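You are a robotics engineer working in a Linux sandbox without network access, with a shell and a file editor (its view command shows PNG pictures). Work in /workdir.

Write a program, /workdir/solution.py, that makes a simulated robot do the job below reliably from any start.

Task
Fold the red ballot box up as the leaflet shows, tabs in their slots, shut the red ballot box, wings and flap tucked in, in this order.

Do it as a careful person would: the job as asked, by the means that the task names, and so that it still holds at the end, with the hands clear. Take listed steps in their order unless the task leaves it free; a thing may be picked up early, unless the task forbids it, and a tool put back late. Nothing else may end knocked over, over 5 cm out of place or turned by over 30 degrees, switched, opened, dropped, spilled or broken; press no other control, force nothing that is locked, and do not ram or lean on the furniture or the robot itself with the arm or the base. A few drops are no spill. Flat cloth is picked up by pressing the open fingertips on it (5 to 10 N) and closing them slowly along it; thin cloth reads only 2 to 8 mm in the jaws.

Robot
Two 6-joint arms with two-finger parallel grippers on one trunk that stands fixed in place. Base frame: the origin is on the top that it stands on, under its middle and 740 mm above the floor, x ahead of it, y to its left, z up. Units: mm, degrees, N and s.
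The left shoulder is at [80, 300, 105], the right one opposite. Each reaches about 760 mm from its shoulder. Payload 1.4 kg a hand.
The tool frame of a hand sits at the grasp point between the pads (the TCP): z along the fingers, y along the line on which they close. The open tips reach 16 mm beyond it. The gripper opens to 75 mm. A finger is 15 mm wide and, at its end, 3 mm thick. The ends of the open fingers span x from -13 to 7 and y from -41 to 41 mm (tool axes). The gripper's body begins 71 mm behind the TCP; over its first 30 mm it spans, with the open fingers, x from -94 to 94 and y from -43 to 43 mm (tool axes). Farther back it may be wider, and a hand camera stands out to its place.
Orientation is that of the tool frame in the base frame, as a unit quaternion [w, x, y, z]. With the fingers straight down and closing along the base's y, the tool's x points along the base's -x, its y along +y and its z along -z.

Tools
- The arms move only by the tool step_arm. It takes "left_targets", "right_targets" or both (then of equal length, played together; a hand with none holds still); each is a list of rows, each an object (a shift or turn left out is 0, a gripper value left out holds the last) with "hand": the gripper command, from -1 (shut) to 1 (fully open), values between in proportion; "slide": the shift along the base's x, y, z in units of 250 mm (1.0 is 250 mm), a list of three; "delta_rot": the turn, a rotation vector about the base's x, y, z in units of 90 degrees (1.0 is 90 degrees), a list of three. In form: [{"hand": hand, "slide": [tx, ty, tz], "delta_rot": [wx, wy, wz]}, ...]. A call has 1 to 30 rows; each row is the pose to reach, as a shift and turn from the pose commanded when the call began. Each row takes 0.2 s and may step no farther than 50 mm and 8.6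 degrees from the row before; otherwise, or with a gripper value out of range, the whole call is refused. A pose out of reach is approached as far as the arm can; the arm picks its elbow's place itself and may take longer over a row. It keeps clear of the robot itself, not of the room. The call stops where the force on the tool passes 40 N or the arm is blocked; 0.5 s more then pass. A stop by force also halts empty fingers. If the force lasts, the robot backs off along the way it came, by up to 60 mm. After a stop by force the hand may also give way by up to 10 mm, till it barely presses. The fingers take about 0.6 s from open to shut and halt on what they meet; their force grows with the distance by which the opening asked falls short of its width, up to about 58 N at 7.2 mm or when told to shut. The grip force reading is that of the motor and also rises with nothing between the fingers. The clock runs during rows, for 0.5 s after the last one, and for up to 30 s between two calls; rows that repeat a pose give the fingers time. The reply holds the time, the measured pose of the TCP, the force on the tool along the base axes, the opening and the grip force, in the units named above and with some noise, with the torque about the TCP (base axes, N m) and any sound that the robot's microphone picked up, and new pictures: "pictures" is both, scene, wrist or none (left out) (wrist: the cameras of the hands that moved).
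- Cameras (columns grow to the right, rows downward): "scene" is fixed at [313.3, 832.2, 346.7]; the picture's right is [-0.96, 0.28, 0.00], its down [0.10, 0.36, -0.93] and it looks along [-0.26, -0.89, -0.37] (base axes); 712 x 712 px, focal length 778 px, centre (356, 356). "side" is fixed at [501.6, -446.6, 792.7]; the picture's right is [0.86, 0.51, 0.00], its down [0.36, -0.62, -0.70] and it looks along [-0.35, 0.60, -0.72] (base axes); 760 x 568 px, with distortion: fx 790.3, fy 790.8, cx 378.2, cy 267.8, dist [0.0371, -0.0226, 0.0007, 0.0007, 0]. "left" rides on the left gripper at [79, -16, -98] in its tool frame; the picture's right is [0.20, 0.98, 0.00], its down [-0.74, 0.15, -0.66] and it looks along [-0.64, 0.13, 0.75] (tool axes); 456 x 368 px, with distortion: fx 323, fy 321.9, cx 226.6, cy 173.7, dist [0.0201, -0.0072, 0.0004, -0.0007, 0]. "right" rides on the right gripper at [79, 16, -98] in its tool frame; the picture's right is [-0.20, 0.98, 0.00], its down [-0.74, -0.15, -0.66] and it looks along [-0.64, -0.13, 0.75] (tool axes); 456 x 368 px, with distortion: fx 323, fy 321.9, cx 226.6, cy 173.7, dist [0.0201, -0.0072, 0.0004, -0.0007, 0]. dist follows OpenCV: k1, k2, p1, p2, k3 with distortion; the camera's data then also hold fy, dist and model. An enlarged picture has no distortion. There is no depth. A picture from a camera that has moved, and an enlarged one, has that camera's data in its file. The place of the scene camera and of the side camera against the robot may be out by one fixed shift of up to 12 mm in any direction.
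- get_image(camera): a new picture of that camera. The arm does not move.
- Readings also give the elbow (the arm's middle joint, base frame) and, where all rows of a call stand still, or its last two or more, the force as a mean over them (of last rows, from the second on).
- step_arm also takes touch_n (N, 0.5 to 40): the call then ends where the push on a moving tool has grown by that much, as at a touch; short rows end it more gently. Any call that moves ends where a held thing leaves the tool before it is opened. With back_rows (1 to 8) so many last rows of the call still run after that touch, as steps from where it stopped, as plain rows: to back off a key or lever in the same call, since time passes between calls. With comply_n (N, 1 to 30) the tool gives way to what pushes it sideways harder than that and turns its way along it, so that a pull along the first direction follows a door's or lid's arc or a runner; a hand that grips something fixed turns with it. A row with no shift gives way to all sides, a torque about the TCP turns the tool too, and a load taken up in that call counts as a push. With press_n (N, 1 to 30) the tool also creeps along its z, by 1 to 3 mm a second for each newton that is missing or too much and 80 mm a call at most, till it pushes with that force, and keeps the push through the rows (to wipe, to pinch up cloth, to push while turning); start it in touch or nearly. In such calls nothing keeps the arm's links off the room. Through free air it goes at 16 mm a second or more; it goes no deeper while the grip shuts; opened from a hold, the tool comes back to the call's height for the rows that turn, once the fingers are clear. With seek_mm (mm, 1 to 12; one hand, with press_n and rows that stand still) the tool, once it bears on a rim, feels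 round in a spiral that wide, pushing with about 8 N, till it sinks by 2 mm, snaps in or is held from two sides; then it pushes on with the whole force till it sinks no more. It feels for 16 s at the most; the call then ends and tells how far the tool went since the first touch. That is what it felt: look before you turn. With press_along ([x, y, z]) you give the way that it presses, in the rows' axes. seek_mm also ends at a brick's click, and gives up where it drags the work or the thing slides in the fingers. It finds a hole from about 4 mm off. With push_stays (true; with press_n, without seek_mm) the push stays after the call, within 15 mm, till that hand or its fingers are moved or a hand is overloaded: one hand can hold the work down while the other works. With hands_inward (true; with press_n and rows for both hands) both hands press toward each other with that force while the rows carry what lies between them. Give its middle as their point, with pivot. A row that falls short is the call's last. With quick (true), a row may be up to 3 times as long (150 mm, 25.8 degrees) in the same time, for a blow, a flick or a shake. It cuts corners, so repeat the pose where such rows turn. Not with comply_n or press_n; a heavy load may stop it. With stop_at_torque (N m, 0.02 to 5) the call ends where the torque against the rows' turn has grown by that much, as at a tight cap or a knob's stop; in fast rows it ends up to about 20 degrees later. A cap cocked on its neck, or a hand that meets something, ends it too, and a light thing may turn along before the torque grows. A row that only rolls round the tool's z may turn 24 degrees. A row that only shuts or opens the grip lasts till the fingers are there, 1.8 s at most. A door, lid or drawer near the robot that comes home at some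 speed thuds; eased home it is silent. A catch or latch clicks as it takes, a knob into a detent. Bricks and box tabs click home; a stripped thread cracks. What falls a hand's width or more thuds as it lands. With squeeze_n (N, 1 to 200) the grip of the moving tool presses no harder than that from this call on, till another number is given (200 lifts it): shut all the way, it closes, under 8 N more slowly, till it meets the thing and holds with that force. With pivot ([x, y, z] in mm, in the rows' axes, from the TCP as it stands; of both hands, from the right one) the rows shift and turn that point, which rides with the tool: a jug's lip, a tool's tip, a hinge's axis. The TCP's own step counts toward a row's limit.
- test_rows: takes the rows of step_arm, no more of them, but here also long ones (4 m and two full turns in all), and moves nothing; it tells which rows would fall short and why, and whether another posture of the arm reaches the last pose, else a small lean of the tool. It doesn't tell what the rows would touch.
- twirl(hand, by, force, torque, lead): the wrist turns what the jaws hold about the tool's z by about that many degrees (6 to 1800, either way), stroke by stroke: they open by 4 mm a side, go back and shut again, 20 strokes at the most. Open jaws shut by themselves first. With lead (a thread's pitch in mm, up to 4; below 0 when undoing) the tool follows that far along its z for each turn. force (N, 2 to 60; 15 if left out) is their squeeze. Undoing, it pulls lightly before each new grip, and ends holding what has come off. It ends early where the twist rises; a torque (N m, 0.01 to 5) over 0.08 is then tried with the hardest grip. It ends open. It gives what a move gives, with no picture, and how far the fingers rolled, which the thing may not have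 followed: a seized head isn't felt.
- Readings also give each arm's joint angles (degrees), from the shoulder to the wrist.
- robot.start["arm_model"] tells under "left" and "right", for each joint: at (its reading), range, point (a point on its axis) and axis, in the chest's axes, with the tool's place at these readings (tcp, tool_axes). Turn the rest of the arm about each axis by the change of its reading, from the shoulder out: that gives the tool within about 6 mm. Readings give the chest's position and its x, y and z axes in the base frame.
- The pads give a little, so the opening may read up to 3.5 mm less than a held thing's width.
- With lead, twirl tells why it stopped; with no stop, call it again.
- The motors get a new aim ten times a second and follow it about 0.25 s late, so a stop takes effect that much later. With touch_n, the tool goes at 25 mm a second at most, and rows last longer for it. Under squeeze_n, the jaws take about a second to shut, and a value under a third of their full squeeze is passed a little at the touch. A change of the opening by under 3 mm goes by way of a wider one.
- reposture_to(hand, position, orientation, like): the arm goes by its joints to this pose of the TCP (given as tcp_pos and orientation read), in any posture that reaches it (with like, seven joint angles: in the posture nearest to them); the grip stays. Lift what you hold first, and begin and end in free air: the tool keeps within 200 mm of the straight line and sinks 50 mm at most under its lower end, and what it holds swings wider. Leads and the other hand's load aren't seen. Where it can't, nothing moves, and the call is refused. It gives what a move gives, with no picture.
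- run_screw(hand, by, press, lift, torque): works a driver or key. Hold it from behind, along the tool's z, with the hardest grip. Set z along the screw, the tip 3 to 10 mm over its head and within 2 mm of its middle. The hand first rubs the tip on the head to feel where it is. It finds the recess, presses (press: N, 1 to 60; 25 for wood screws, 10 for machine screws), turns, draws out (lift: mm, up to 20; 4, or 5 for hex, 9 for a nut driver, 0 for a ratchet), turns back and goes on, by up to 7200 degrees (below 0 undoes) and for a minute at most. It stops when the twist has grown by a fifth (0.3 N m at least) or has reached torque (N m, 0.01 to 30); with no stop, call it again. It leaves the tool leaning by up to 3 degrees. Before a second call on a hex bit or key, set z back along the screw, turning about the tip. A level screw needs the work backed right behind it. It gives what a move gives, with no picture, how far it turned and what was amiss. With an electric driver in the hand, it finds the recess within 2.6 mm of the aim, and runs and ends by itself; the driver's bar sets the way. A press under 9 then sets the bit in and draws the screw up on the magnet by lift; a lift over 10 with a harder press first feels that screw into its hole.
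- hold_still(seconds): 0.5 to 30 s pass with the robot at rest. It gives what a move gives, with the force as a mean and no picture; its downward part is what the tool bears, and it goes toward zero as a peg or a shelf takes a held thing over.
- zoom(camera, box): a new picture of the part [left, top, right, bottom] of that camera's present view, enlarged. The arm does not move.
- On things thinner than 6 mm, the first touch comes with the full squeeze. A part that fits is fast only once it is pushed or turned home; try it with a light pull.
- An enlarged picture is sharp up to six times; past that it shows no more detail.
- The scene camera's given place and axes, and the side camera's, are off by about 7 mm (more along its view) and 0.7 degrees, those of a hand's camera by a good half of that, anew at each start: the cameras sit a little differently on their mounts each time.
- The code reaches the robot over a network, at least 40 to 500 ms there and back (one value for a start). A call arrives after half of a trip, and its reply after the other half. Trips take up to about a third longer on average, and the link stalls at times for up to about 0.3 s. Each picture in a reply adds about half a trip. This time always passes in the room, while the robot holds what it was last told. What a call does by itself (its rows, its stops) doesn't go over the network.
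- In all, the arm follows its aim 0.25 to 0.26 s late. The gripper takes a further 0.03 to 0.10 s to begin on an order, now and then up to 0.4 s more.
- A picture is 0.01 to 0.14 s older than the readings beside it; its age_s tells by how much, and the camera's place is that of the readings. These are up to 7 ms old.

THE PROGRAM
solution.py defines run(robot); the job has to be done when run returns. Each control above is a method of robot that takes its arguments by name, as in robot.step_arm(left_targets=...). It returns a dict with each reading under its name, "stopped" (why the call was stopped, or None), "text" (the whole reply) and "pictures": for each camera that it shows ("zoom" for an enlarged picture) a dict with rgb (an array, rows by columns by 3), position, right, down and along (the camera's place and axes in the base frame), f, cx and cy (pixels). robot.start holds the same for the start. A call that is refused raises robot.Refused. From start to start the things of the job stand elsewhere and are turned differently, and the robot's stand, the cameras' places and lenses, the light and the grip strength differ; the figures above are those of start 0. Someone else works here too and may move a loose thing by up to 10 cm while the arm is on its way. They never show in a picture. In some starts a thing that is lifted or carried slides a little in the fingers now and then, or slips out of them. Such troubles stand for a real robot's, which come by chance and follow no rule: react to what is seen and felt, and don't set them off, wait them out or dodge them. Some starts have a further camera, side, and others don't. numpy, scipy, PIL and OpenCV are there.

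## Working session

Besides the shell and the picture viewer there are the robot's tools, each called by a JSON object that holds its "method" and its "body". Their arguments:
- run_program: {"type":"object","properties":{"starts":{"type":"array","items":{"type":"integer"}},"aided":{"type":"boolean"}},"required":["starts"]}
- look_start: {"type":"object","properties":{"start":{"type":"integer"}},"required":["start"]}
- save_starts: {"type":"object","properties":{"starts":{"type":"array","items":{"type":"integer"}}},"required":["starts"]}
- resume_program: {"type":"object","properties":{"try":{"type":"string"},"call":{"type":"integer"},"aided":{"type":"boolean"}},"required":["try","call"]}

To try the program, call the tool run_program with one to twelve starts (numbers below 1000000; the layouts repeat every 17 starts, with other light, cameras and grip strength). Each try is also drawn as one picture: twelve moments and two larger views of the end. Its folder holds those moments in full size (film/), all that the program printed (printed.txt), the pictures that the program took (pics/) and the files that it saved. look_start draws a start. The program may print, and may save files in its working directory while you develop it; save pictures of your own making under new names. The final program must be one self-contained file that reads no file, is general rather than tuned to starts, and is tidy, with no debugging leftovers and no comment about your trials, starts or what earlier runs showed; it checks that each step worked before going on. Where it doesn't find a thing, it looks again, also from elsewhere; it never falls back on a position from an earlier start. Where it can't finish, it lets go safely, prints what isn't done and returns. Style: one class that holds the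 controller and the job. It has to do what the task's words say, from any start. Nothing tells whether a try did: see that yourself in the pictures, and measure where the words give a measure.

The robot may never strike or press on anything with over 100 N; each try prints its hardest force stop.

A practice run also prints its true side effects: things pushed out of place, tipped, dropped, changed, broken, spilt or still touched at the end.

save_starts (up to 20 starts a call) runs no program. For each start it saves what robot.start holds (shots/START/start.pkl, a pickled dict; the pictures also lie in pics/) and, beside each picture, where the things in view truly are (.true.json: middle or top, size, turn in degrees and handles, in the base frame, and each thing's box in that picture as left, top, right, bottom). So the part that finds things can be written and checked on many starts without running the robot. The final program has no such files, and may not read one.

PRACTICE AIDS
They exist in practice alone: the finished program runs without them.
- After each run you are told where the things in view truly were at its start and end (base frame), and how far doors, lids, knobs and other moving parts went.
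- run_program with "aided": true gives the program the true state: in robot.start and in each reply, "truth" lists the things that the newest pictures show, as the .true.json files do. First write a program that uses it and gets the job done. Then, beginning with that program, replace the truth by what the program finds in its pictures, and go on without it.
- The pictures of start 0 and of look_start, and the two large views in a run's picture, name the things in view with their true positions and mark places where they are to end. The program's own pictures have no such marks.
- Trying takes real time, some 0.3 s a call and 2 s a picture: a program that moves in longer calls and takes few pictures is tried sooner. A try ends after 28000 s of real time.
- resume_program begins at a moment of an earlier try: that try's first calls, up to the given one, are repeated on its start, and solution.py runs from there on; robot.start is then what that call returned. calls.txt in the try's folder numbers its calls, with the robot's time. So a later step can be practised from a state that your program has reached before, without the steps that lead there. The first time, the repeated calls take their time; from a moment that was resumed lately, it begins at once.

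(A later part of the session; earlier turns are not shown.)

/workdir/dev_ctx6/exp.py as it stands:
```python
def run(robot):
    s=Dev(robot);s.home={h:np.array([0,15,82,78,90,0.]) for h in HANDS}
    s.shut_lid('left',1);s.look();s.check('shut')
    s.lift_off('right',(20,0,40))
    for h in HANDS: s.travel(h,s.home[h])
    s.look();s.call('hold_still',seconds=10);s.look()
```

```bash
cd /workdir && cat dev/b_vis.py && cat dev/devkit.py && cat dev/exp.py && cat mk
```

```text
# ---------------------------------------------------------------- pictures
# A camera pose is (place, axes with the columns right, down, along).

RED = 0.2  # share of red above which a pixel is card


def make_view(picture, camera):
    image = cv2.GaussianBlur(picture["rgb"].astype(np.float32), (0, 0), 0.7)
    excess = image[..., 0] - (image[..., 1] + image[..., 2]) / 2
    u, _, v = np.linalg.svd(np.array([picture["right"], picture["down"], picture["along"]], float).T)
    return SimpleNamespace(
        camera=camera, rgb=picture["rgb"], excess=excess, red=excess / (image.sum(2) + 12),
        given=(np.array(picture["position"], float), u @ v), size=np.array(excess.shape[::-1]),
        focal=np.array([picture["f"], picture.get("fy", picture["f"])]),
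        centre=np.array([picture["cx"], picture["cy"]]) - 0.5, lens=picture.get("dist"), rods=[], hands=[])


def project(view, pose, points):
    local = (points - pose[0]) @ pose[1]
    x, y = (np.clip(local[..., k] / np.maximum(local[..., 2], 1e-3), -1.6, 1.6) for k in (0, 1))
    if view.lens is not None:
        k1, k2, p1, p2 = view.lens[:4]
        rr = x * x + y * y
        grow = 1 + k1 * rr + k2 * rr * rr
        x, y = (x * grow + 2 * p1 * x * y + p2 * (rr + 2 * x * x), y * grow + p1 * (rr + 2 * y * y) + 2 * p2 * x * y)
    return np.stack([x, y], -1) * view.focal + view.centre


def sample(image, pixels):
    return cv2.remap(image, pixels[..., 0].astype(np.float32), pixels[..., 1].astype(np.float32),
                     cv2.INTER_LINEAR, borderMode=cv2.BORDER_REPLICATE)


def in_picture(view, pixels, margin=3):
    return ((pixels > margin) & (pixels < view.size - 1 - margin)).all(-1)


def behind_robot(view, origin, points):
    """Which points the robot hides from a camera at origin."""
    hidden = np.zeros(len(points), bool)
    for a, b, size in view.rods:
        hidden |= rod_distance(origin, points, np.asarray(a, float), np.asarray(b, float)) < size
    for (p, r), opening, margin in view.hands:
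        o, d = (origin - p) @ r, (points - origin) @ r
        parts = [(PALM_HULL, o, d)] + [(hull, o * [1, s, 1] - [0, opening / 2, 0], d * [1, s, 1])
                                       for hull in FINGER_HULLS for s in (1, -1)]
        for hull, start, rays in parts:
            slope = rays @ hull[:, :3].T
            t = -(hull[:, :3] @ start + hull[:, 3] - margin) / np.where(abs(slope) < 1e-9, 1e-9, slope)
            hidden |= np.where(slope < 0, t, 0).max(1).clip(0) < np.where(slope >= 0, t, 1).min(1).clip(None, 1)
    return hidden


def silhouette(view, pose, frames, rim=RIM):
    """Visible samples of the card's outline: panel, flat point, pixel, outward normal."""
    r, p = frames
    panel, origin = rim[:, 0].astype(int), pose[0]
    facing = np.sign(((origin - p) * r[:, :, 2]).sum(1))[panel]
    flat = np.column_stack([rim[:, 1:3], HALF * facing])
    points = np.einsum("nij,nj->ni", r[panel], flat) + p[panel]
    pixels, rays = project(view, pose, points), points - origin
    far = np.linalg.norm(rays, axis=1)
    keep = in_picture(view, pixels) & (rays @ pose[1][:, 2] > 20) & (abs((rays * r[panel, :, 2]).sum(1)) > 0.06 * far)
    rim, panel, facing, flat, points, pixels, rays, far = (
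        a[keep] for a in (rim, panel, facing, flat, points, pixels, rays, far))
    outward = np.cross(rays, np.einsum("nij,nj->ni", r[panel, :, :2], rim[:, 3:5])) * facing[:, None]
    outward /= np.linalg.norm(outward, axis=1)[:, None] + 1e-9
    normals = project(view, pose, points + outward) - pixels
    normals /= np.linalg.norm(normals, axis=1)[:, None] + 1e-9
    keep = np.isinf(first_hit(frames, origin, rays + outward * (2.5 * np.maximum(1, far / view.focal[0]))[:, None]))
    keep[keep] = first_hit(frames, origin, (rays - 0.3 * outward)[keep]) > 1 - 6 / far[keep]
    keep[keep] = ~behind_robot(view, origin, points[keep])
    return panel[keep], flat[keep], pixels[keep], normals[keep]


def match_edges(view, pose, frames, reach):
    """Pairs the outline with steps from red to not red within reach pixels."""
    panel, flat, pixels, normals = silhouette(view, pose, frames)
    found, offset = np.zeros(len(panel), bool), np.zeros(len(panel))
    if len(panel):
        t = np.arange(-reach - 3, reach + 3.01, 0.5)
        line = pixels[:, None] + normals[:, None] * t[None, :, None]
        excess, red, seen, t = sample(view.excess, line), sample(view.red, line), in_picture(view, line, 0), t[6:-6]
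        step = excess[:, 4:-8] - excess[:, 8:-4]
        crossing = (red[:, :-12] > RED) & (red[:, 12:] < RED) & seen[:, :-12] & seen[:, 12:]
        score = np.where(crossing, step * np.exp(-0.5 * (t / reach) ** 2), 0)
        row, best = np.arange(len(panel)), score.argmax(1).clip(1, len(t) - 2)
        a, b, c = (step[row, best + k] for k in (-1, 0, 1))
        offset = t[best] + np.clip(0.25 * (a - c) / np.minimum(a - 2 * b + c, -1e-6), -0.5, 0.5)
        found = score[row, best] > 4
    return SimpleNamespace(panel=panel[found], flat=flat[found], normals=normals[found], sought=panel,
                           pixels=(pixels + normals * offset[:, None])[found])


def edge_errors(view, pose, frames, match):
    points = np.einsum("nij,nj->ni", frames[0][match.panel], match.flat) + frames[1][match.panel]
    return ((project(view, pose, points) - match.pixels) * match.normals).sum(1)


def fit_edges(views, model, x, prior, spread, reaches, extra=None, before=None):
    """Robust least squares of x; model(x) gives (camera pose, panel frames) for each view."""
    x, free = np.array(x, float), np.flatnonzero(spread > 0)
    for reach in reaches:
        if before:
            before(x)
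        matches = [match_edges(v, *m, reach) for v, m in zip(views, model(x))]

        def errors(y):
            return np.concatenate([edge_errors(v, *m, e) for v, m, e in zip(views, model(y), matches)]
                                  + [extra(y) if extra else []])

        base, count = errors(x), sum(len(m.panel) for m in matches)
        slope = np.column_stack([(errors(x + 0.02 * np.eye(len(x))[k]) - base) / 0.02 for k in free])
        change = np.zeros(len(free))
        for _ in range(6):
            weight = 0.4 / (1 + ((base + slope @ change) / max(1.0, reach / 3)) ** 2) ** 2
            weight[count:] = 1
            info = slope.T @ (slope * weight[:, None]) + np.diag(spread[free] ** -2.0)
            change = -np.linalg.solve(info, slope.T @ (weight * base) + (x - prior)[free] / spread[free] ** 2)
        x[free] += change
    doubt = np.zeros(len(x))
    doubt[free] = np.sqrt(np.diag(np.linalg.inv(info)))
    left = np.split((base + slope @ change)[:count], np.cumsum([len(m.panel) for m in matches])[:-1])
    return SimpleNamespace(x=x, doubt=doubt, matches=matches, agree=[abs(e) < 2 for e in left],
                           share=[(abs(e) < 2).sum() / max(1, len(m.sought)) for e, m in zip(left, matches)])


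def picture_shift(view, pose, frames, span):
    """The shift in the picture that lays the outline best on the rim of the red."""
    _, _, pixels, normals = silhouette(view, pose, frames)
    if not len(pixels):
        return np.zeros(2)
    card = cv2.GaussianBlur((view.red > RED).astype(np.float32), (0, 0), 3)
    steps = np.arange(-span, span + 1, 3)
    shifts = np.stack(np.meshgrid(steps, steps), -1).reshape(-1, 1, 2)
    score = (sample(card, pixels - 5 * normals + shifts) - sample(card, pixels + 5 * normals + shifts)).mean(1)
    return shifts[score.argmax(), 0]


def search_blank(views, poses, cell=4.0):
    """Place and yaw of the flat blank on the table, and how well it fits there."""
    xs, ys = np.arange(-500, 900, cell), np.arange(-800, 800, cell)
    points = np.stack([*np.meshgrid(xs, ys), np.full((len(ys), len(xs)), 2 * HALF)], -1)
    votes = np.zeros(points.shape[:2], np.float32)
    for view, pose in zip(views, poses):
        pixels = project(view, pose, points)
        red, seen = sample(view.red, pixels) > RED, in_picture(view, pixels) & ((points - pose[0]) @ pose[1][:, 2] > 50)
        seen[seen & ~red] = ~behind_robot(view, pose[0], points[seen & ~red])
        votes += seen * np.where(red, 1, -1)
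    votes, half, best = votes.clip(-1, 1), int(330 / cell), (-np.inf, None)
    for yaw in range(0, 360, 3):
        shape = np.zeros((2 * half + 1,) * 2, np.float32)
        for _, _, _, outline in PANELS.values():
            cv2.fillConvexPoly(shape, np.int32(16 * (np.array(outline) @ turn(z=yaw)[:2, :2].T / cell + half)), 1,
                               shift=4)
        score = cv2.matchTemplate(votes, (2 * shape - cv2.dilate(shape, np.ones((9, 9)))) / shape.sum(), cv2.TM_CCORR)
        row, column = np.unravel_index(score.argmax(), score.shape)
        if score.max() > best[0]:
            best = (float(score.max()), (xs[column + half], ys[row + half], yaw))
    return best


def finger_apex(view, guess, up):
    """Pixel of a dark fingertip in front of the red card, near a guess; None if it is not clear."""
    steps = np.arange(-26, 26, 0.25)
    across = np.array([-up[1], up[0]])
    patch = sample(view.excess, guess - steps[:, None, None] * up + steps[None, :, None] * across)
    dark = (patch < 0.5 * np.percentile(patch, 70)).astype(np.uint8)
    _, labels = cv2.connectedComponents(dark)
    if not 0.03 < dark.mean() < 0.45 or not labels[-1].any():
        return None
    rows, columns = np.nonzero(labels == np.bincount(labels[-1][labels[-1] > 0]).argmax())
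    end = columns[rows < rows.min() + 14]
    if rows.min() == 0 or np.ptp(end) > 70:
        return None
    return guess - steps[rows.min()] * up + (steps[0] + 0.25 * end.mean()) * across


import pickle, base64, zlib, time, traceback
from PIL import Image
np.set_printoptions(precision=1, suppress=True, linewidth=200)
TN={'front wall':'front','back wall':'back','lid':'lid','tuck flap':'flap'}
for w,e in (('right','+'),('left','-')):
    TN.update({w+' front ear':'front ear'+e,w+' back ear':'back ear'+e,w+' outer wall':'outer'+e,w+' wall top':'top'+e,w+' inner wall':'inner'+e,w+' lid wing':'wing'+e})
def short(n): return {'front':'F','back':'B','lid':'L','flap':'P'}.get(n) or (''.join(w[0] for w in n.split())+n[-1])
def ints(v): return '['+','.join(f'{x:.0f}' for x in v)+']'
OFFLINE=False
import builtins
def print(*a,**k):
    if OFFLINE: builtins.print(*a,**k)
    else:
        with open('log.txt','a') as f: builtins.print(*a,file=f)
class Dev(BallotBoxJob):
    def __init__(s,robot):
        s.n=0;s.truth={};s.t0=time.time();s.fresh=set();s.seen=set()
        if STATE_BLOB:
            s.__dict__.update(pickle.loads(zlib.decompress(base64.b64decode(STATE_BLOB))));s.robot=robot;s.t0=time.time();s.__dict__.setdefault('clicks',0);s.__dict__.setdefault('edge',np.inf);s.__dict__.setdefault('holder',None);s.__dict__.setdefault('presser',None);s.__dict__.setdefault('seated',set());s.__dict__.setdefault('unsure',set(HANDS))
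        else: super().__init__(robot)
        s.note(robot.start)
    def note(s,r):
        if r.get('truth'): s.fresh=set()
        for x in r.get('truth') or []:
            if x['name'].startswith('red ballot box'): s.truth[TN.get(x['name'][15:],x['name'][15:])]=x;s.fresh.add(TN.get(x['name'][15:],''));s.seen.add(TN.get(x['name'][15:],''))
    def call(s,control,**a):
        s.n+=1;r=super().call(control,**a);s.note(r)
        extra=[l for l in r['text'].split('\n') if not l.startswith(('chest','taken','t:','left_','right_')) and 'times;' not in l and 'joints allow' not in l and 'stops so far' not in l]
        if extra: print('TEXT',s.n,extra)
        return r
    def drive(s,ways,*a,**k):
        for h,w in ways.items():
            for q,g in w:
                if joint_room(q)<1: print('LIMIT',s.n+1,h,ints(q));break
        return super().drive(ways,*a,**k)
    def true_state(s):
        t=s.truth;x=s.box.copy()
        for n in NAMES[1:]:
            if n in t: x[STATE[n]]=t[n]['now']
        x[:2]=t['']['centre'][:2];x[3]=t['']['yaw']
        if 'outer+' in s.fresh and 'outer-' in s.fresh:
            u=np.array(t['outer+']['pivot'])-t['outer-']['pivot'];x[3]=np.degrees(np.arctan2(u[1],u[0]))
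        return x
    def gauge(s):
        "offset between my frame and the truth"
        t=s.true_state();s.dyaw=s.box[3]-t[3];s.dpos=s.box[:3]-turn(z=s.dyaw)@t[:3]
    def cheat(s):
        t=s.true_state();t[:3]=turn(z=s.dyaw)@t[:3]+s.dpos;t[3]+=s.dyaw;s.box=t
    def show(s,tag,hands=HANDS):
        t=s.true_state() if s.truth else s.box
        a=' '.join(f"{short(n)}={t[STATE[n]]:.0f}"+('' if n in s.fresh else '?') for n in NAMES[1:] if abs(t[STATE[n]])>1.5 and not(n[:4]=='wing' and 85<t[STATE[n]]<93 and tag[0]==' ') and not(n=='front' and 88<t[STATE[n]]<92) and not(n[-1] in '+-' and n[:4]!='wing' and t[STATE['top'+n[-1]]]>79 and t[STATE['inner'+n[-1]]]>93 and tag!='seat'))
        b=s.truth.get('',{})
        print(f"{tag}#{s.n}",' '.join(f"{h[0].upper()}{ints(s.tip(h))}f{ints(s.force(h))}g{s.opening(h):.0f}" for h in hands),ints(b.get('centre',s.box[:2])),f"{t[3]:.0f}/{b.get('tilt',0)}",a if a!=getattr(s,'last_a',0) else '');s.last_a=a
    def keep(s,name,view,state=None,overlay=True):
        im=view.rgb.copy()
        if overlay:
            for u in silhouette(view,s.camera_pose(view),panel_frames(s.box if state is None else state))[2]: cv2.circle(im,tuple(np.round(u).astype(int).tolist()),1,(0,255,255),-1)
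        Image.fromarray(im).save(f'v{s.n:03d}_{name}_{view.camera}.jpg',quality=88)
    def snap(s,name,*cams,overlay=False):
        for c in cams or s.fixed: s.keep(name,s.picture(c),overlay=overlay)
    def check(s,name):
        d={k:v for k,v in s.__dict__.items() if k!='robot'};d['reading']={k:v for k,v in s.reading.items() if k!='pictures'}
        for k in('eye','fixed'): d[k]={c:SimpleNamespace(**{a:b for a,b in v.__dict__.items() if a not in('rgb','excess','red')}) for c,v in d[k].items()}
        pickle.dump(d,open(f'ck_{name}.pkl','wb'))
    def roomiest(s,hand,ways,other=None,*a,**k):
        t=time.time();w=super().roomiest(hand,ways,other,*a,**k);o=s.shape(OTHER[hand]) if other is None else other
        R=np.array([[3*joint_room(q),*s.rooms(hand,q,a.grip or 0,panel_frames(a.state),o,a.touch,s.command(hand,a))] for a in w for q in [motor_angles(hand,a.pose,s.error[hand])]])
        r=turn(z=-w[-1].state[3])@w[-1].pose[1]
        if R.min()<18: print(' plan',hand,ints(R.min(0)),'z',ints(100*r[:,2]),'x',ints(100*r[:,0]),'q',ints(s.command(hand,w[-1])),f'{time.time()-t:.1f}s')
        return w
    def picture(s,cam):
        v=super().picture(cam);v.n=s.n;return v
    def dump(s,views,creases,before):
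        t=s.box.copy();s.cheat();true=s.box;s.box=t
        pickle.dump(dict(views=[SimpleNamespace(**{a:b for a,b in v.__dict__.items() if a not in('rgb','excess','red')}) for v in views],true=true,fresh=s.seen,before=before,creases=creases,holder=s.holder,presser=s.presser,tilt=s.truth[''].get('tilt',0),error=s.error,mount=s.mount,seated=set(s.seated)),open(f'look_{s.n:03d}.pkl','wb'))
    def look(s,creases=()):
        s.seen=set();before=s.box.copy();views=s.overlook()
        if OFFLINE: return
        s.dump(views,creases,before);s.cheat();s.fresh=s.seen;s.show('look',[h for h in(s.holder,s.presser) if h])
    def attain(s,lack,creases,done,step,tries=3):
        def st():
            s.check(f'{s.n:03d}');print('STEP',lack,creases,'t',s.reading['t'],'real',round(time.time()-s.t0));step()
        super().attain(lack,creases,done,st,tries)
    def follow(s,hand,*a,**k):
        o=super().follow(hand,*a,**k)
        return o
    verbose=1
    def trace(s,hand,aim,lack,offset):
        if s.verbose and not OFFLINE:
            if s.verbose>1: s.snap('t',s.cam)
            s.show(f' lack{ints(lack)}off{ints(offset)}',[hand])
    cam='side'
    def audit(s,hand,aims,tag=''):
        "clearances of aims: joints, root, mast, other arm, table, card"
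        other=s.shape(OTHER[hand]);fr=panel_frames(s.box);g=s.grip[hand]
        for a in aims:
            g=g if a.grip is None else a.grip
            q=motor_angles(hand,a.pose,s.error[hand]);print(tag,ints(s.command(hand,a)),ints(s.rooms(hand,q,g,fr,other)))
    def close(s,name,cam,point,mm=30):
        "zoomed picture round a point given in box axes"
        if cam in HANDS:
            p,r=s.pose(cam);place,look=s.mount[cam];e=s.error[cam];pose=(p+r@(place+e[12:15]),r@look@turn(*e[15:]));v=s.eye[cam]
        else: v=s.fixed[cam];pose=s.camera_pose(v)
        w=s.to_base(np.asarray(point,float));u=project(v,pose,w);h=v.size/v.size[0]*mm*v.focal[0]/np.linalg.norm(w-pose[0]);u=np.clip(u,h,v.size-h)
        r=s.call('zoom',camera=cam,box=[int(x) for x in(*(u-h),*(u+h))])
        im=(255*(r['pictures']['zoom']['rgb']/255.)**.6).astype(np.uint8);Image.fromarray(im).save(f'v{s.n:03d}_{name}_{cam}.jpg',quality=88)
    def point(s,hand,at):
        p,r=s.pose(hand);return s.to_box(p+r@at)
    def setup(s):
        print('found',s.find_blank(),s.box[:4])
        for h in HANDS: s.take_over(h,(s.sent[h][0]+[-20,0,10],s.sent[h][1]))
        fit=s.calibrate();print('share',np.round(fit.share,2).tolist(),'apex',fit.apex);print(s.box[:4],{k:v for k,v in s.error.items()})
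        if s.truth: s.gauge();print('gauge',s.dpos,s.dyaw)
        s.first='right' if cosd(s.box[3])>0 else 'left';s.check('cal')
def run(robot):
    s=Dev(robot)
    try:
        if not STATE_BLOB: s.setup()
        if OFFLINE: s.first='right' if cosd(s.box[3])>0 else 'left'
        s.fold_up(s.first);s.shut(s.first);end='DONE'
    except Unfinished as e: end='UNFINISHED '+str(e)
    except Exception: print(traceback.format_exc());end='CRASH'
    print(end);builtins.print(end,'n',s.n,'t',s.reading['t'],'real',round(time.time()-s.t0))
#!/usr/bin/env python3
"mk [checkpoint.pkl]: dev build of solution.py from dev/*.py + dev/exp.py"
import sys,base64,zlib,pickle,glob
import numpy
blob='None'
if len(sys.argv)>1:
    f=sorted(glob.glob(f'/workdir/runs/{sys.argv[1]}*/ck_{sys.argv[2]}.pkl'))[-1];b=open(f,'rb').read();blob=repr(base64.b64encode(zlib.compress(b)).decode());print(f,'call',pickle.loads(b)['n'])
src=''.join(open(f'/workdir/dev/{n}.py').read() for n in('a_geo','b_vis','c_ctl','d_job','devkit','exp'))
open('/workdir/solution.py','w').write(src+'\nSTATE_BLOB='+blob+'\n');compile(src,'solution.py','exec')
```

```bash
cd /workdir && cat dev/c_ctl.py
```

```text
class Unfinished(Exception):
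    """A step of the job could not be done."""


class BallotBoxJob:
    """Controller and job: calibrates on the blank, then folds the box step by step."""

    ARM_SPREAD = np.array([9, 9, 4, 0.6, 1.2, 0.3, 1.2, 1.2, 1.2, 2.5, 2, 4, 4, 4, 4, 0.6, 0.6, 0.6])
    CAMERA_SPREAD = np.array([8, 8, 8, 0.7, 0.7, 0.7])
    VIEWS = ((80, 50), (50, 64), (105, 36))  # a hand camera's heading from straight ahead, and its dip

    def __init__(self, robot):
        self.robot = robot
        self.reading = robot.start
        self.box = np.zeros(len(STATE))
        self.clicks = self.attempt = 0
        self.edge = np.inf                               # x of the table's far edge
        self.error = {h: np.zeros(18) for h in HANDS}    # stand, joint offsets, camera mount
        self.mount, self.eye, self.fixed = {}, {}, {}
        self.holder = self.handle = None                 # the hand that grips the front wall, and its pose there
        self.presser = None                              # the hand that keeps the box down by a side wall
        self.seated = set()                              # the ends whose tabs have clicked home
        self.unsure = set()
        self.sent = {h: self.read_pose(h) for h in HANDS}
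        self.grip = {h: 75.0 for h in HANDS}
        self.load = {h: (np.zeros(3), np.zeros(3)) for h in HANDS}    # force, and where on the tool
        for name, picture in robot.start["pictures"].items():
            view = make_view(picture, name)
            if name in HANDS:
                p, r = chain(name, np.delete(robot.start["arm_model"][name]["at"], 2))[0]
                self.mount[name], self.eye[name] = ((view.given[0] - p) @ r, r.T @ view.given[1]), view
            else:
                self.fixed[name], self.error[name] = view, np.zeros(6)

    # ------------------------------------------------------------ readings

    def call(self, control, **arguments):
        reply = getattr(self.robot, control)(**arguments)
        if "left_tcp_pos" in reply:
            self.reading = reply
        self.clicks += "".join(re.findall("heard: .*", reply["text"])).count("click")
        return reply

    def read_pose(self, hand):
        r = Rotation.from_quat(np.roll(self.reading[hand + "_orientation"], -1)).as_matrix()
        return self.reading[hand + "_tcp_pos"] + TIP * r[:, 2], r

    def joints(self, hand):
        return joints_for(hand, self.read_pose(hand))

    def pose(self, hand):
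        """Where the tool truly is, bent by what it pushes with."""
        q = self.joints(hand)
        return true_pose(hand, q, self.error[hand], sag(hand, q) - FLEX * torques(hand, q, *self.load[hand]))

    def opening(self, hand):
        return self.reading[hand + "_gripper_width"]

    def force(self, hand):
        """The force on the tool along the box's axes."""
        return np.array(self.reading.get(hand + "_mean force", self.reading[hand + "_contact_force"])) @ self.box_axes()

    def box_axes(self):
        return turn(z=self.box[3])

    def to_base(self, point):
        return self.box_axes() @ point + [self.box[0], self.box[1], 0]

    def to_box(self, point):
        return (point - np.array([self.box[0], self.box[1], 0])) @ self.box_axes()

    def tip(self, hand):
        return self.to_box(self.pose(hand)[0])

    def state(self, angles=()):
        state = self.box.copy()
        for name, value in dict(angles).items():
            state[STATE[name]] = value
        return state

    def spot(self, panel, point, angles=()):
        """Place and axes of a point of the flat blank, in the box's axes, with some creases at other angles."""
        state = np.r_[np.zeros(6), self.state(angles)[6:]]
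        r, p = (part[INDEX[panel]] for part in panel_frames(state))
        return r @ point + p, r

    def angle(self, name):
        return self.box[STATE[name]]

    # ------------------------------------------------------------ motion

    def aim(self, place, r, push=(0, 0, 0), grip=None, at=(0, 0, 0), angles=(), box=None, touch=()):
        """A waypoint in the box's axes: the place for the tool's point `at`, tool axes and the force to push with.

        The box may by then have other crease angles, or stand elsewhere (x, y, z, yaw)."""
        state = self.state(angles)
        state[:4] = state[:4] if box is None else box
        b = turn(z=state[3])
        return SimpleNamespace(pose=(b @ (place - r @ at) + [*state[:2], 0], b @ r), load=(b @ push, np.array(at)),
                               grip=grip, state=state, touch=touch)

    def moved(self, aim, by, push=0.0, grip=None):
        """An aim shifted along the box's axes, with a share of its push."""
        return SimpleNamespace(pose=(aim.pose[0] + turn(z=aim.state[3]) @ by, aim.pose[1]), state=aim.state,
                               touch=aim.touch, load=(push * aim.load[0], aim.load[1]), grip=aim.grip if grip is None else grip)

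    def command(self, hand, aim):
        """The motor angles to ask for, so that the soft arm gets to an aim."""
        q = motor_angles(hand, aim.pose, self.error[hand])
        return q + (GIVE + FLEX) * torques(hand, q, *aim.load)

    def move(self, step=25.0, hold=0, **ways):
        """Takes one or both hands through their waypoints, in step with each other."""
        ways = {h: w if isinstance(w, list) else [w] for h, w in ways.items()}
        self.drive({h: [(self.command(h, a), a.grip) for a in w] for h, w in ways.items()}, step, hold)
        for hand, way in ways.items():
            self.load[hand] = way[-1].load

    def drive(self, ways, step=25.0, hold=0):
        """Plays lists of (motor angles, opening), straight in joint space between them."""
        rows, now = {h: [] for h in ways}, {h: joints_for(h, self.sent[h]) for h in ways}
        for k in range(max(map(len, ways.values()))):
            goals = {h: (np.clip(w[min(k, len(w) - 1)][0], LOW + 1, HIGH - 1), w[min(k, len(w) - 1)][1])
                     for h, w in ways.items()}
            count = 1
            for hand, (q, _) in goals.items():
                poses = [chain(hand, now[hand] + (q - now[hand]) * t)[0] for t in np.linspace(0, 1, 5)]
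                for (p0, r0), (p1, r1) in zip(poses, poses[1:]):
                    count = max(count, int(4 * max(np.linalg.norm(p1 - p0) / step,
                                                   np.linalg.norm(turn_of(r1 @ r0.T)) / 7.5) + 0.999))
            for hand, (q, grip) in goals.items():
                self.grip[hand] = self.grip[hand] if grip is None else grip
                rows[hand] += [(now[hand] + (q - now[hand]) * (i + 1) / count, self.grip[hand]) for i in range(count)]
                now[hand] = q
        rows = {h: r + r[-1:] * hold for h, r in rows.items()}
        for first in range(0, max(map(len, rows.values())), 30):
            targets = {}
            for hand, all_rows in rows.items():
                (p0, r0), part = self.sent[hand], [(chain(hand, q)[0], grip) for q, grip in all_rows[first:first + 30]]
                targets[hand + "_targets"] = [
                    {"slide": ((p - TIP * r[:, 2] - p0 + TIP * r0[:, 2]) / 250).tolist(),
                     "delta_rot": (turn_of(r @ r0.T) / 90).tolist(), "hand": float(np.clip(grip / 37.5 - 1, -1, 1))}
                    for (p, r), grip in part]
                self.sent[hand] = part[-1][0]
            reply = self.call("step_arm", **targets)
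            if reply["stopped"] or "out of reach" in reply["text"]:
                rest = {h: [(joints_for(h, self.sent[h]), None)] for h in HANDS}
                self.sent, self.unsure = {h: self.read_pose(h) for h in HANDS}, set(HANDS)
                slid = re.search(r"row (\d+) \((\w+) hand\): the held thing left", reply["text"])
                if slid and slid[2] != self.holder:
                    return self.drive({**rest, **{h: r[first + int(slid[1]) - 1:] for h, r in rows.items()}}, step)
                raise Unfinished(reply["stopped"] or "a pose was out of reach")

    def shapes(self, hand, q, opening, asked=None):
        """An arm as it truly stands, and as the robot's own guard takes it to stand."""
        return (arm_shape(hand, q, opening, self.error[hand]),
                arm_shape(hand, q if asked is None else asked, opening, np.zeros(12)))

    def shape(self, hand):
        return [np.vstack(parts) for parts in self.shapes(hand, self.joints(hand), self.opening(hand))]

    def sweep(self, hand, way):
        """The shape of an arm all along a way."""
        along = [self.shapes(hand, motor_angles(hand, a.pose, self.error[hand]), a.grip or 0) for a in way[::-2]]
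        return [np.vstack(sum(parts, ())) for parts in zip(*along)]

    def rooms(self, hand, q, opening, frames, other, touch=None, asked=None):
        """How far an arm keeps from its own root, the stand, the other arm, the table and the card.

        At work the fingers need less room, and none from the panels that they are to touch."""
        shapes = self.shapes(hand, q, opening, asked)
        own = [(gap(tool, root) + 3, gap(np.vstack([middle, tool]), STAND_BALLS) + 3, gap(np.vstack([root, middle, tool]), rest))
               for (root, middle, tool), rest in zip(shapes, other)]
        outer = np.vstack(shapes[0][:0:-1])
        size, slack = outer[:, 3], np.zeros(len(outer))
        if touch is not None:
            slack[:2 * len(FINGER_SKIN)] = np.tile(np.minimum(2.2 + FINGER_SKIN[:, 2] / 36, 1), 2)
        table = np.where(outer[:, 0] > self.edge, np.hypot(outer[:, 0] - self.edge, outer[:, 2].clip(0)), outer[:, 2])
        card = np.minimum(card_distance(frames, outer[:, :3], [n for n in NAMES if n not in (touch or ())]) + 8 * slack,
                          card_distance(frames, outer[:, :3], touch or ()) + 35 * slack)
        return np.array([*np.min(own, 0), (table + 35 * slack - size).min(), (card - size).min()])

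    def room(self, hand, way, other, floor=-np.inf):
        """The least room along a way; the count ends once it is under the floor."""
        least = np.inf
        for aim in way[-1:] + way[:-1]:
            q, asked = motor_angles(hand, aim.pose, self.error[hand]), self.command(hand, aim)
            least = min(least, 3 * joint_room(q), 3 * joint_room(asked) + 6)
            if least > floor:
                least = min(least, *self.rooms(hand, q, aim.grip or 0, panel_frames(aim.state), other, aim.touch, asked))
            if least <= floor:
                break
        return least

    def roomiest(self, hand, ways, other=None, enough=25):
        """The first of some ways that has room enough, or else the one with the most room."""
        other, best, most = self.shape(OTHER[hand]) if other is None else other, None, 3
        for way in ways:
            room = self.room(hand, way, other, most)
            if room > most:
                best, most = way, room
            if most >= enough:
                break
        if best is None:
            raise Unfinished(f"the {hand} hand has no room to work")
        return best

    def give_way(self, hand, way):
        """Sends an idle hand home if it is near a way of the other one."""
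        if gap(self.shape(hand)[0], self.sweep(OTHER[hand], way)[0]) < 70:
            self.travel(hand, HOME)

    def follow(self, hand, way, within=2.0, tries=4, offset=np.zeros(3), free=(1, 1, 1)):
        """Goes through aims and corrects, along the free axes, for what the soft arm lacks; gives the last correction."""
        way = way if isinstance(way, list) else [way]
        for k, aim in enumerate(way + way[-1:] * tries):
            self.move(hold=1, **{hand: self.moved(aim, offset, 1)})
            lack = (aim.pose[0] - self.pose(hand)[0]) @ turn(z=aim.state[3]) * free
            self.trace(hand, aim, lack, offset)
            if k >= len(way) - 1 and (np.linalg.norm(lack) < within or np.linalg.norm(self.force(hand)) > 31):
                break
            offset = np.clip(offset + 0.8 * np.clip(lack, -12, 12), -25, 25)
        return offset

    def travel(self, hand, goal, grip=None, margin=20, hold=0):
        """Takes a hand through free air to an aim or to motor angles."""
        if isinstance(goal, SimpleNamespace):
            goal, grip = motor_angles(hand, goal.pose, self.error[hand]), goal.grip
        start, grip = joints_for(hand, self.sent[hand]), self.grip[hand] if grip is None else grip
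        goal, frames, other = np.clip(goal, LOW + 1, HIGH - 1), panel_frames(self.box), self.shape(OTHER[hand])
        opening = min(grip, self.grip[hand])
        ends = [(q, self.rooms(hand, q, opening, frames, other)) for q in (start, goal)]

        def is_free(q):
            need = np.min([room - 3 + 0.15 * np.linalg.norm((q - end) * SWEEP) for end, room in ends], 0)
            return (self.rooms(hand, q, opening, frames, other) > np.minimum(need, margin)).all()

        way = free_way(start, goal, is_free)
        if way is None:
            raise Unfinished(f"there is no free way for the {hand} hand")
        self.load[hand] = np.zeros((2, 3))
        way = [start] * (2 if opening < self.grip[hand] - 10 else 0) + [q for q in way for _ in range(2)]
        self.drive({hand: [(q, opening) for q in way[:-1]] + [(goal, grip)] * (3 if grip > opening else 1)}, 45, hold)
        if hand in self.unsure:
            self.take_over(hand, self.sent[hand])

    def take_over(self, hand, pose):
        """Sets the commanded pose, which the robot does not tell, to a known one near the hand."""
        p, r = self.sent[hand] = pose
        self.call("reposture_to", hand=hand, position=(p - TIP * r[:, 2]).tolist(),
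                  orientation=np.roll(Rotation.from_matrix(r).as_quat(), 1).tolist())
        self.unsure.discard(hand)

    # ------------------------------------------------------------ looking

    def camera_pose(self, view, error=None):
        error = self.error[view.camera] if error is None else error
        if view.camera not in HANDS:
            return view.given[0] + error[:3], view.given[1] @ turn(*error[3:])
        p, r = true_pose(view.camera, view.joints[view.camera], error, view.bent)
        place, look = self.mount[view.camera]
        return p + r @ (place + error[12:15]), r @ look @ turn(*error[15:])

    def note_robot(self, view):
        """Stores with a view how the robot stood."""
        view.joints = {h: self.joints(h) for h in HANDS}
        view.openings = {h: self.opening(h) for h in HANDS}
        if view.camera in HANDS:
            hand, (place, look) = view.camera, self.mount[view.camera]
            r = view.given[1] @ look.T
            q = view.joints[hand] = joints_for(hand, (view.given[0] - r @ place, r))
            view.bent = sag(hand, q) - FLEX * torques(hand, q, *self.load[hand])
        self.mask_robot(view, self.error)
        return view

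    def mask_robot(self, view, errors):
        view.rods, view.hands = list(STAND), []
        for hand, q in view.joints.items():
            own, margin = hand == view.camera, 7 if errors[hand].any() else 18
            view.hands.append((true_pose(hand, q, errors[hand], view.bent if own else None), view.openings[hand],
                               5 if own else margin))
            view.rods += [(a, b, size + margin - 3) for a, b, size in arm_rods(hand, q, errors[hand])[:9 if own else 12]]

    def picture(self, camera):
        """A new view; a fixed camera is zoomed in on the box."""
        if camera in HANDS:
            return self.note_robot(make_view(self.call("get_image", camera=camera)["pictures"][camera], camera))
        whole, (r, p) = self.fixed[camera], panel_frames(self.box)
        panel = RIM[:, 0].astype(int)
        pixels = project(whole, self.camera_pose(whole), np.einsum("nij,nj->ni", r[panel, :, :2], RIM[:, 1:3]) + p[panel])
        middle = (pixels.min(0) + pixels.max(0)) / 2
        half = whole.size * np.clip((np.ptp(pixels, axis=0) / whole.size).max() * 0.65, 0.1, 0.5)
        middle = np.clip(middle, half, whole.size - half)
        box = [int(v) for v in (*(middle - half), *(middle + half))]
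        return self.note_robot(make_view(self.call("zoom", camera=camera, box=box)["pictures"]["zoom"], camera))

    def watch_ways(self, hand, heading, dip):
        """Aims at which the hand's camera overlooks the box, those nearest to a direction first."""
        place, look = self.mount[hand]
        camera = axes(look @ (0, -sind(6), cosd(6)), look[:, 1])
        wanted, *others = (self.box_axes().T @ turn(z=-SIGN[hand] * h) @ (cosd(d), 0, -sind(d))
                           for h, d in [(heading, dip), *product(range(0, 360, 20), (38, 50, 62, 74))])
        for along in [wanted] + sorted(others, key=lambda a: -a @ wanted):
            for far, roll in product((370, 310, 430), sorted(range(-150, 181, 30), key=abs)):
                r = turn(*(SIGN[hand] * roll * along)) @ axes(along, np.array([0, 0, 1.0])) @ camera.T
                yield [self.aim((0, 15, 40) - far * along, r, grip=75, at=place)]

    def watch(self, hand, nth=0):
        """Takes a free hand to where its camera overlooks the box."""
        other = [balls + (0, 0, 0, 35) for balls in self.shape(OTHER[hand])]
        aim = self.roomiest(hand, self.watch_ways(hand, *self.VIEWS[nth]), other, 30)[0]
        if np.linalg.norm((self.command(hand, aim) - self.joints(hand)) * SWEEP) > 70:
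            self.travel(hand, aim, hold=2)

    def overlook(self, nth=0):
        """Views from all cameras, with the free hands out of the way."""
        for hand in sorted(HANDS, key=lambda h: self.tip(h)[2]):
            if hand not in (self.holder, self.presser):
                self.watch(hand, nth)
        return [self.picture(camera) for camera in (*HANDS, *self.fixed)]

    def spread(self, shift=0.0, yaw=0.0, tilt=0.0, **creases):
        spread = np.zeros(len(STATE))
        spread[:6] = shift, shift, tilt, yaw, tilt, tilt
        for name, value in creases.items():
            spread[STATE[name]] = value
        return spread

    def fit_box(self, views, spread, reaches=(14, 9, 5, 3, 3), start=None):
        """Fits the box's state to views; each hand camera may be off by a little."""
        poses, n = [self.camera_pose(v) for v in views], len(STATE)
        slack = [[0.25] * 2 if v.camera in HANDS else [0, 0] for v in views]

        def model(x):
            frames = panel_frames(x[:n])
            return [((p, r @ turn(*x[n + 2 * k:n + 2 * k + 2])), frames) for k, (p, r) in enumerate(poses)]

        none = np.zeros(2 * len(views))
        fit = fit_edges(views, model, np.r_[self.box if start is None else start, none], np.r_[self.box, none],
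                        np.r_[spread, np.ravel(slack)], reaches)
        fit.x = fit.x[:n]
        return fit

    # ------------------------------------------------------------ calibration

    def find_blank(self):
        views = [self.note_robot(make_view(self.call("get_image", camera=c)["pictures"][c], c)) for c in self.fixed]
        score, (x, y, yaw) = search_blank(views, [self.camera_pose(v) for v in views])
        self.box[:] = 0
        self.box[[0, 1, 3]] = x, y, yaw
        return score

    def survey_aims(self, hand):
        """Varied postures from which the hand's camera sees much of the blank."""
        s, frames, random = SIGN[hand], panel_frames(self.box), np.random.default_rng(0)
        view = self.eye[hand]
        place, look = self.mount[hand]
        options = []
        for _ in range(1500):
            tip = self.to_base([random.uniform(-130, 130), random.uniform(-120, 100), random.uniform(50, 150)])
            r = (turn(z=np.degrees(np.arctan2(tip[1] - 300 * s, tip[0] - 60))) @ turn(y=random.uniform(-45, 15))
                 @ turn(x=random.uniform(-45, 45)) @ turn(z=random.uniform(-100, 100)) @ DOWN)
            q = joints_for(hand, (tip, r))
            if joint_room(q) < 10 or s * tip[1] < -70 or not self.is_roomy(hand, q):
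                continue
            view.rods, view.hands = STAND, [((tip, r), 0, 5)]
            pixels = silhouette(view, (tip + r @ place, r @ look), frames, RIM[::3])[2]
            if len(pixels) > 30:
                options.append((np.sqrt(len(pixels)) * np.linalg.det(np.cov(pixels.T)) ** 0.25, q))
            if len(options) >= 90:
                break
        options = [q for _, q in sorted(options, key=lambda o: -o[0])[:45]]
        chosen = options[:1]
        while len(chosen) < min(8, len(options)):
            chosen.append(max(options, key=lambda q: min(np.linalg.norm((q - c) * [2, 2, 2, 1.5, 1.5, 0.6])
                                                         for c in chosen)))
        return chosen[:1] + sorted(chosen[1:], key=lambda q: q[5])

    def is_roomy(self, hand, q):
        """Whether the uncalibrated hand stays over the blank, well above it and away from the robot."""
        root, middle, tool = arm_shape(hand, q, 0, self.error[hand])
        depth = self.to_box(tool[:, :3])[:, 1]
        return ((tool[:, 2] - tool[:, 3]).min() > 40 and gap(tool, root) > 25 and depth.max() < 230
                and depth.min() > -260 and gap(np.vstack([middle, tool]), STAND_BALLS) > 40)

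    def calibrate(self):
        """Finds the errors of arms and cameras, and the blank's place, from pictures of the flat blank."""
        views = [self.picture(c) for c in self.fixed]
        self.adjust(views, [], (14, 9, 5, 3))
        apexes = []
        for hand in HANDS:
            for k, q in enumerate(self.survey_aims(hand)):
                self.travel(hand, q, 0, 30, hold=2)
                views.append(self.picture(hand))
                self.add_view(views, k == 0)
            apexes += self.see_fingertips(hand, views)
            self.travel(hand, HOME, 0)
        return self.adjust(views, apexes, (5, 3, 3))

    def add_view(self, views, first):
        """Brings the newest hand view into the calibration of its arm."""
        view, frames = views[-1], panel_frames(self.box)
        hand, pose = view.camera, self.camera_pose(view)
        du, dv = np.degrees(picture_shift(view, pose, frames, 54 if first else 36) / view.focal)

        def moved(x):
            return pose[0] + x[:3], pose[1] @ turn(*x[3:])

        def follow(x):
            p, r = moved(x)
            tool = r @ (self.mount[hand][1] @ turn(*self.error[hand][15:])).T
            k = HANDS.index(hand)
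            view.hands[k] = ((p - tool @ (self.mount[hand][0] + self.error[hand][12:15]), tool), *view.hands[k][1:])

        fit = fit_edges([view], lambda x: [(moved(x), frames)], [0, 0, 0, dv, -du, 0], np.zeros(6),
                        np.array([10, 10, 10, 4, 4, 4.0]), (16, 12, 8, 5, 3, 3), before=follow)
        if fit.share[0] < 0.6:
            views.pop()
            return
        view.match = match_edges(view, moved(fit.x), frames, 2)
        own = [v for v in views if v.camera == hand]

        def errors(x):
            return np.concatenate([edge_errors(v, self.camera_pose(v, x), frames, v.match) / 3 for v in own]
                                  + [x / self.ARM_SPREAD])

        x = self.error[hand].copy()
        for _ in range(3):
            base = errors(x)
            x -= np.linalg.lstsq(np.column_stack([(errors(x + d) - base) / 0.02 for d in 0.02 * np.eye(18)]), base,
                                 rcond=None)[0]
        self.error[hand] = x

    def see_fingertips(self, hand, views):
        """Pixels of the fingertips, open and shut, seen against the plain floor of the blank."""
        end = np.sign(self.to_box(SHOULDER[hand])[0])
        aim = self.roomiest(hand, ([self.aim((10 * end, y, 42), turn(z=roll) @ axes((0, -lean, -1), (0, -1, 0)), grip=75)]
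                                   for roll in (0, 180, 30, -30, 150, -150, 60, -60, 120, -120, 90, -90)
                                   for lean, y in product((0.45, 0.25), (0, -20))), enough=32)[0]
        found = []
        for grip, sides in ((75, (1, -1)), (0, (0,))):
            aim.grip = grip
            self.travel(hand, aim, hold=5)
            view = self.picture(hand)
            views.append(view)
            p, r = self.pose(hand)
            for side in sides:
                point = np.array([5.7, side * (self.opening(hand) / 2 + 1.1), -0.5])
                guess, behind = project(view, self.camera_pose(view), p + np.array([point, point - [0, 0, 8]]) @ r.T)
                apex = finger_apex(view, guess, unit(guess - behind))
                if apex is not None:
                    found.append((view, point, apex))
        return found

    def adjust(self, views, apexes, reaches):
        """One fit of the blank's place and all errors to all views."""
        names = sorted({v.camera for v in views})
        spreads = [self.ARM_SPREAD if c in HANDS else self.CAMERA_SPREAD for c in names]
        cuts = np.cumsum([3] + [len(s) for s in spreads])

        def errors_of(x):
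            return {**self.error, **dict(zip(names, np.split(x, cuts)[1:]))}

        def model(x):
            state, errors = np.zeros(len(STATE)), errors_of(x)
            state[[0, 1, 3]] = x[:3]
            frames = panel_frames(state)
            return [(self.camera_pose(v, errors[v.camera]), frames) for v in views]

        def apex_errors(x):
            out = [np.zeros(0)]
            for view, point, pixel in apexes:
                error, (place, look) = errors_of(x)[view.camera], self.mount[view.camera]
                out.append((project(view, (place + error[12:15], look @ turn(*error[15:])), point) - pixel) / 0.5)
            return np.concatenate(out)

        def mask(x):
            for view in views:
                self.mask_robot(view, errors_of(x))

        x = np.concatenate([self.box[[0, 1, 3]]] + [self.error[c] for c in names])
        fit = fit_edges(views, model, x, np.r_[x[:3], np.zeros(len(x) - 3)], np.concatenate([[50, 50, 20]] + spreads),
                        reaches, apex_errors, mask)
        self.box[[0, 1, 3]], self.error = fit.x[:3], errors_of(fit.x)
        fit.apex = apex_errors(fit.x)
        return fit
```

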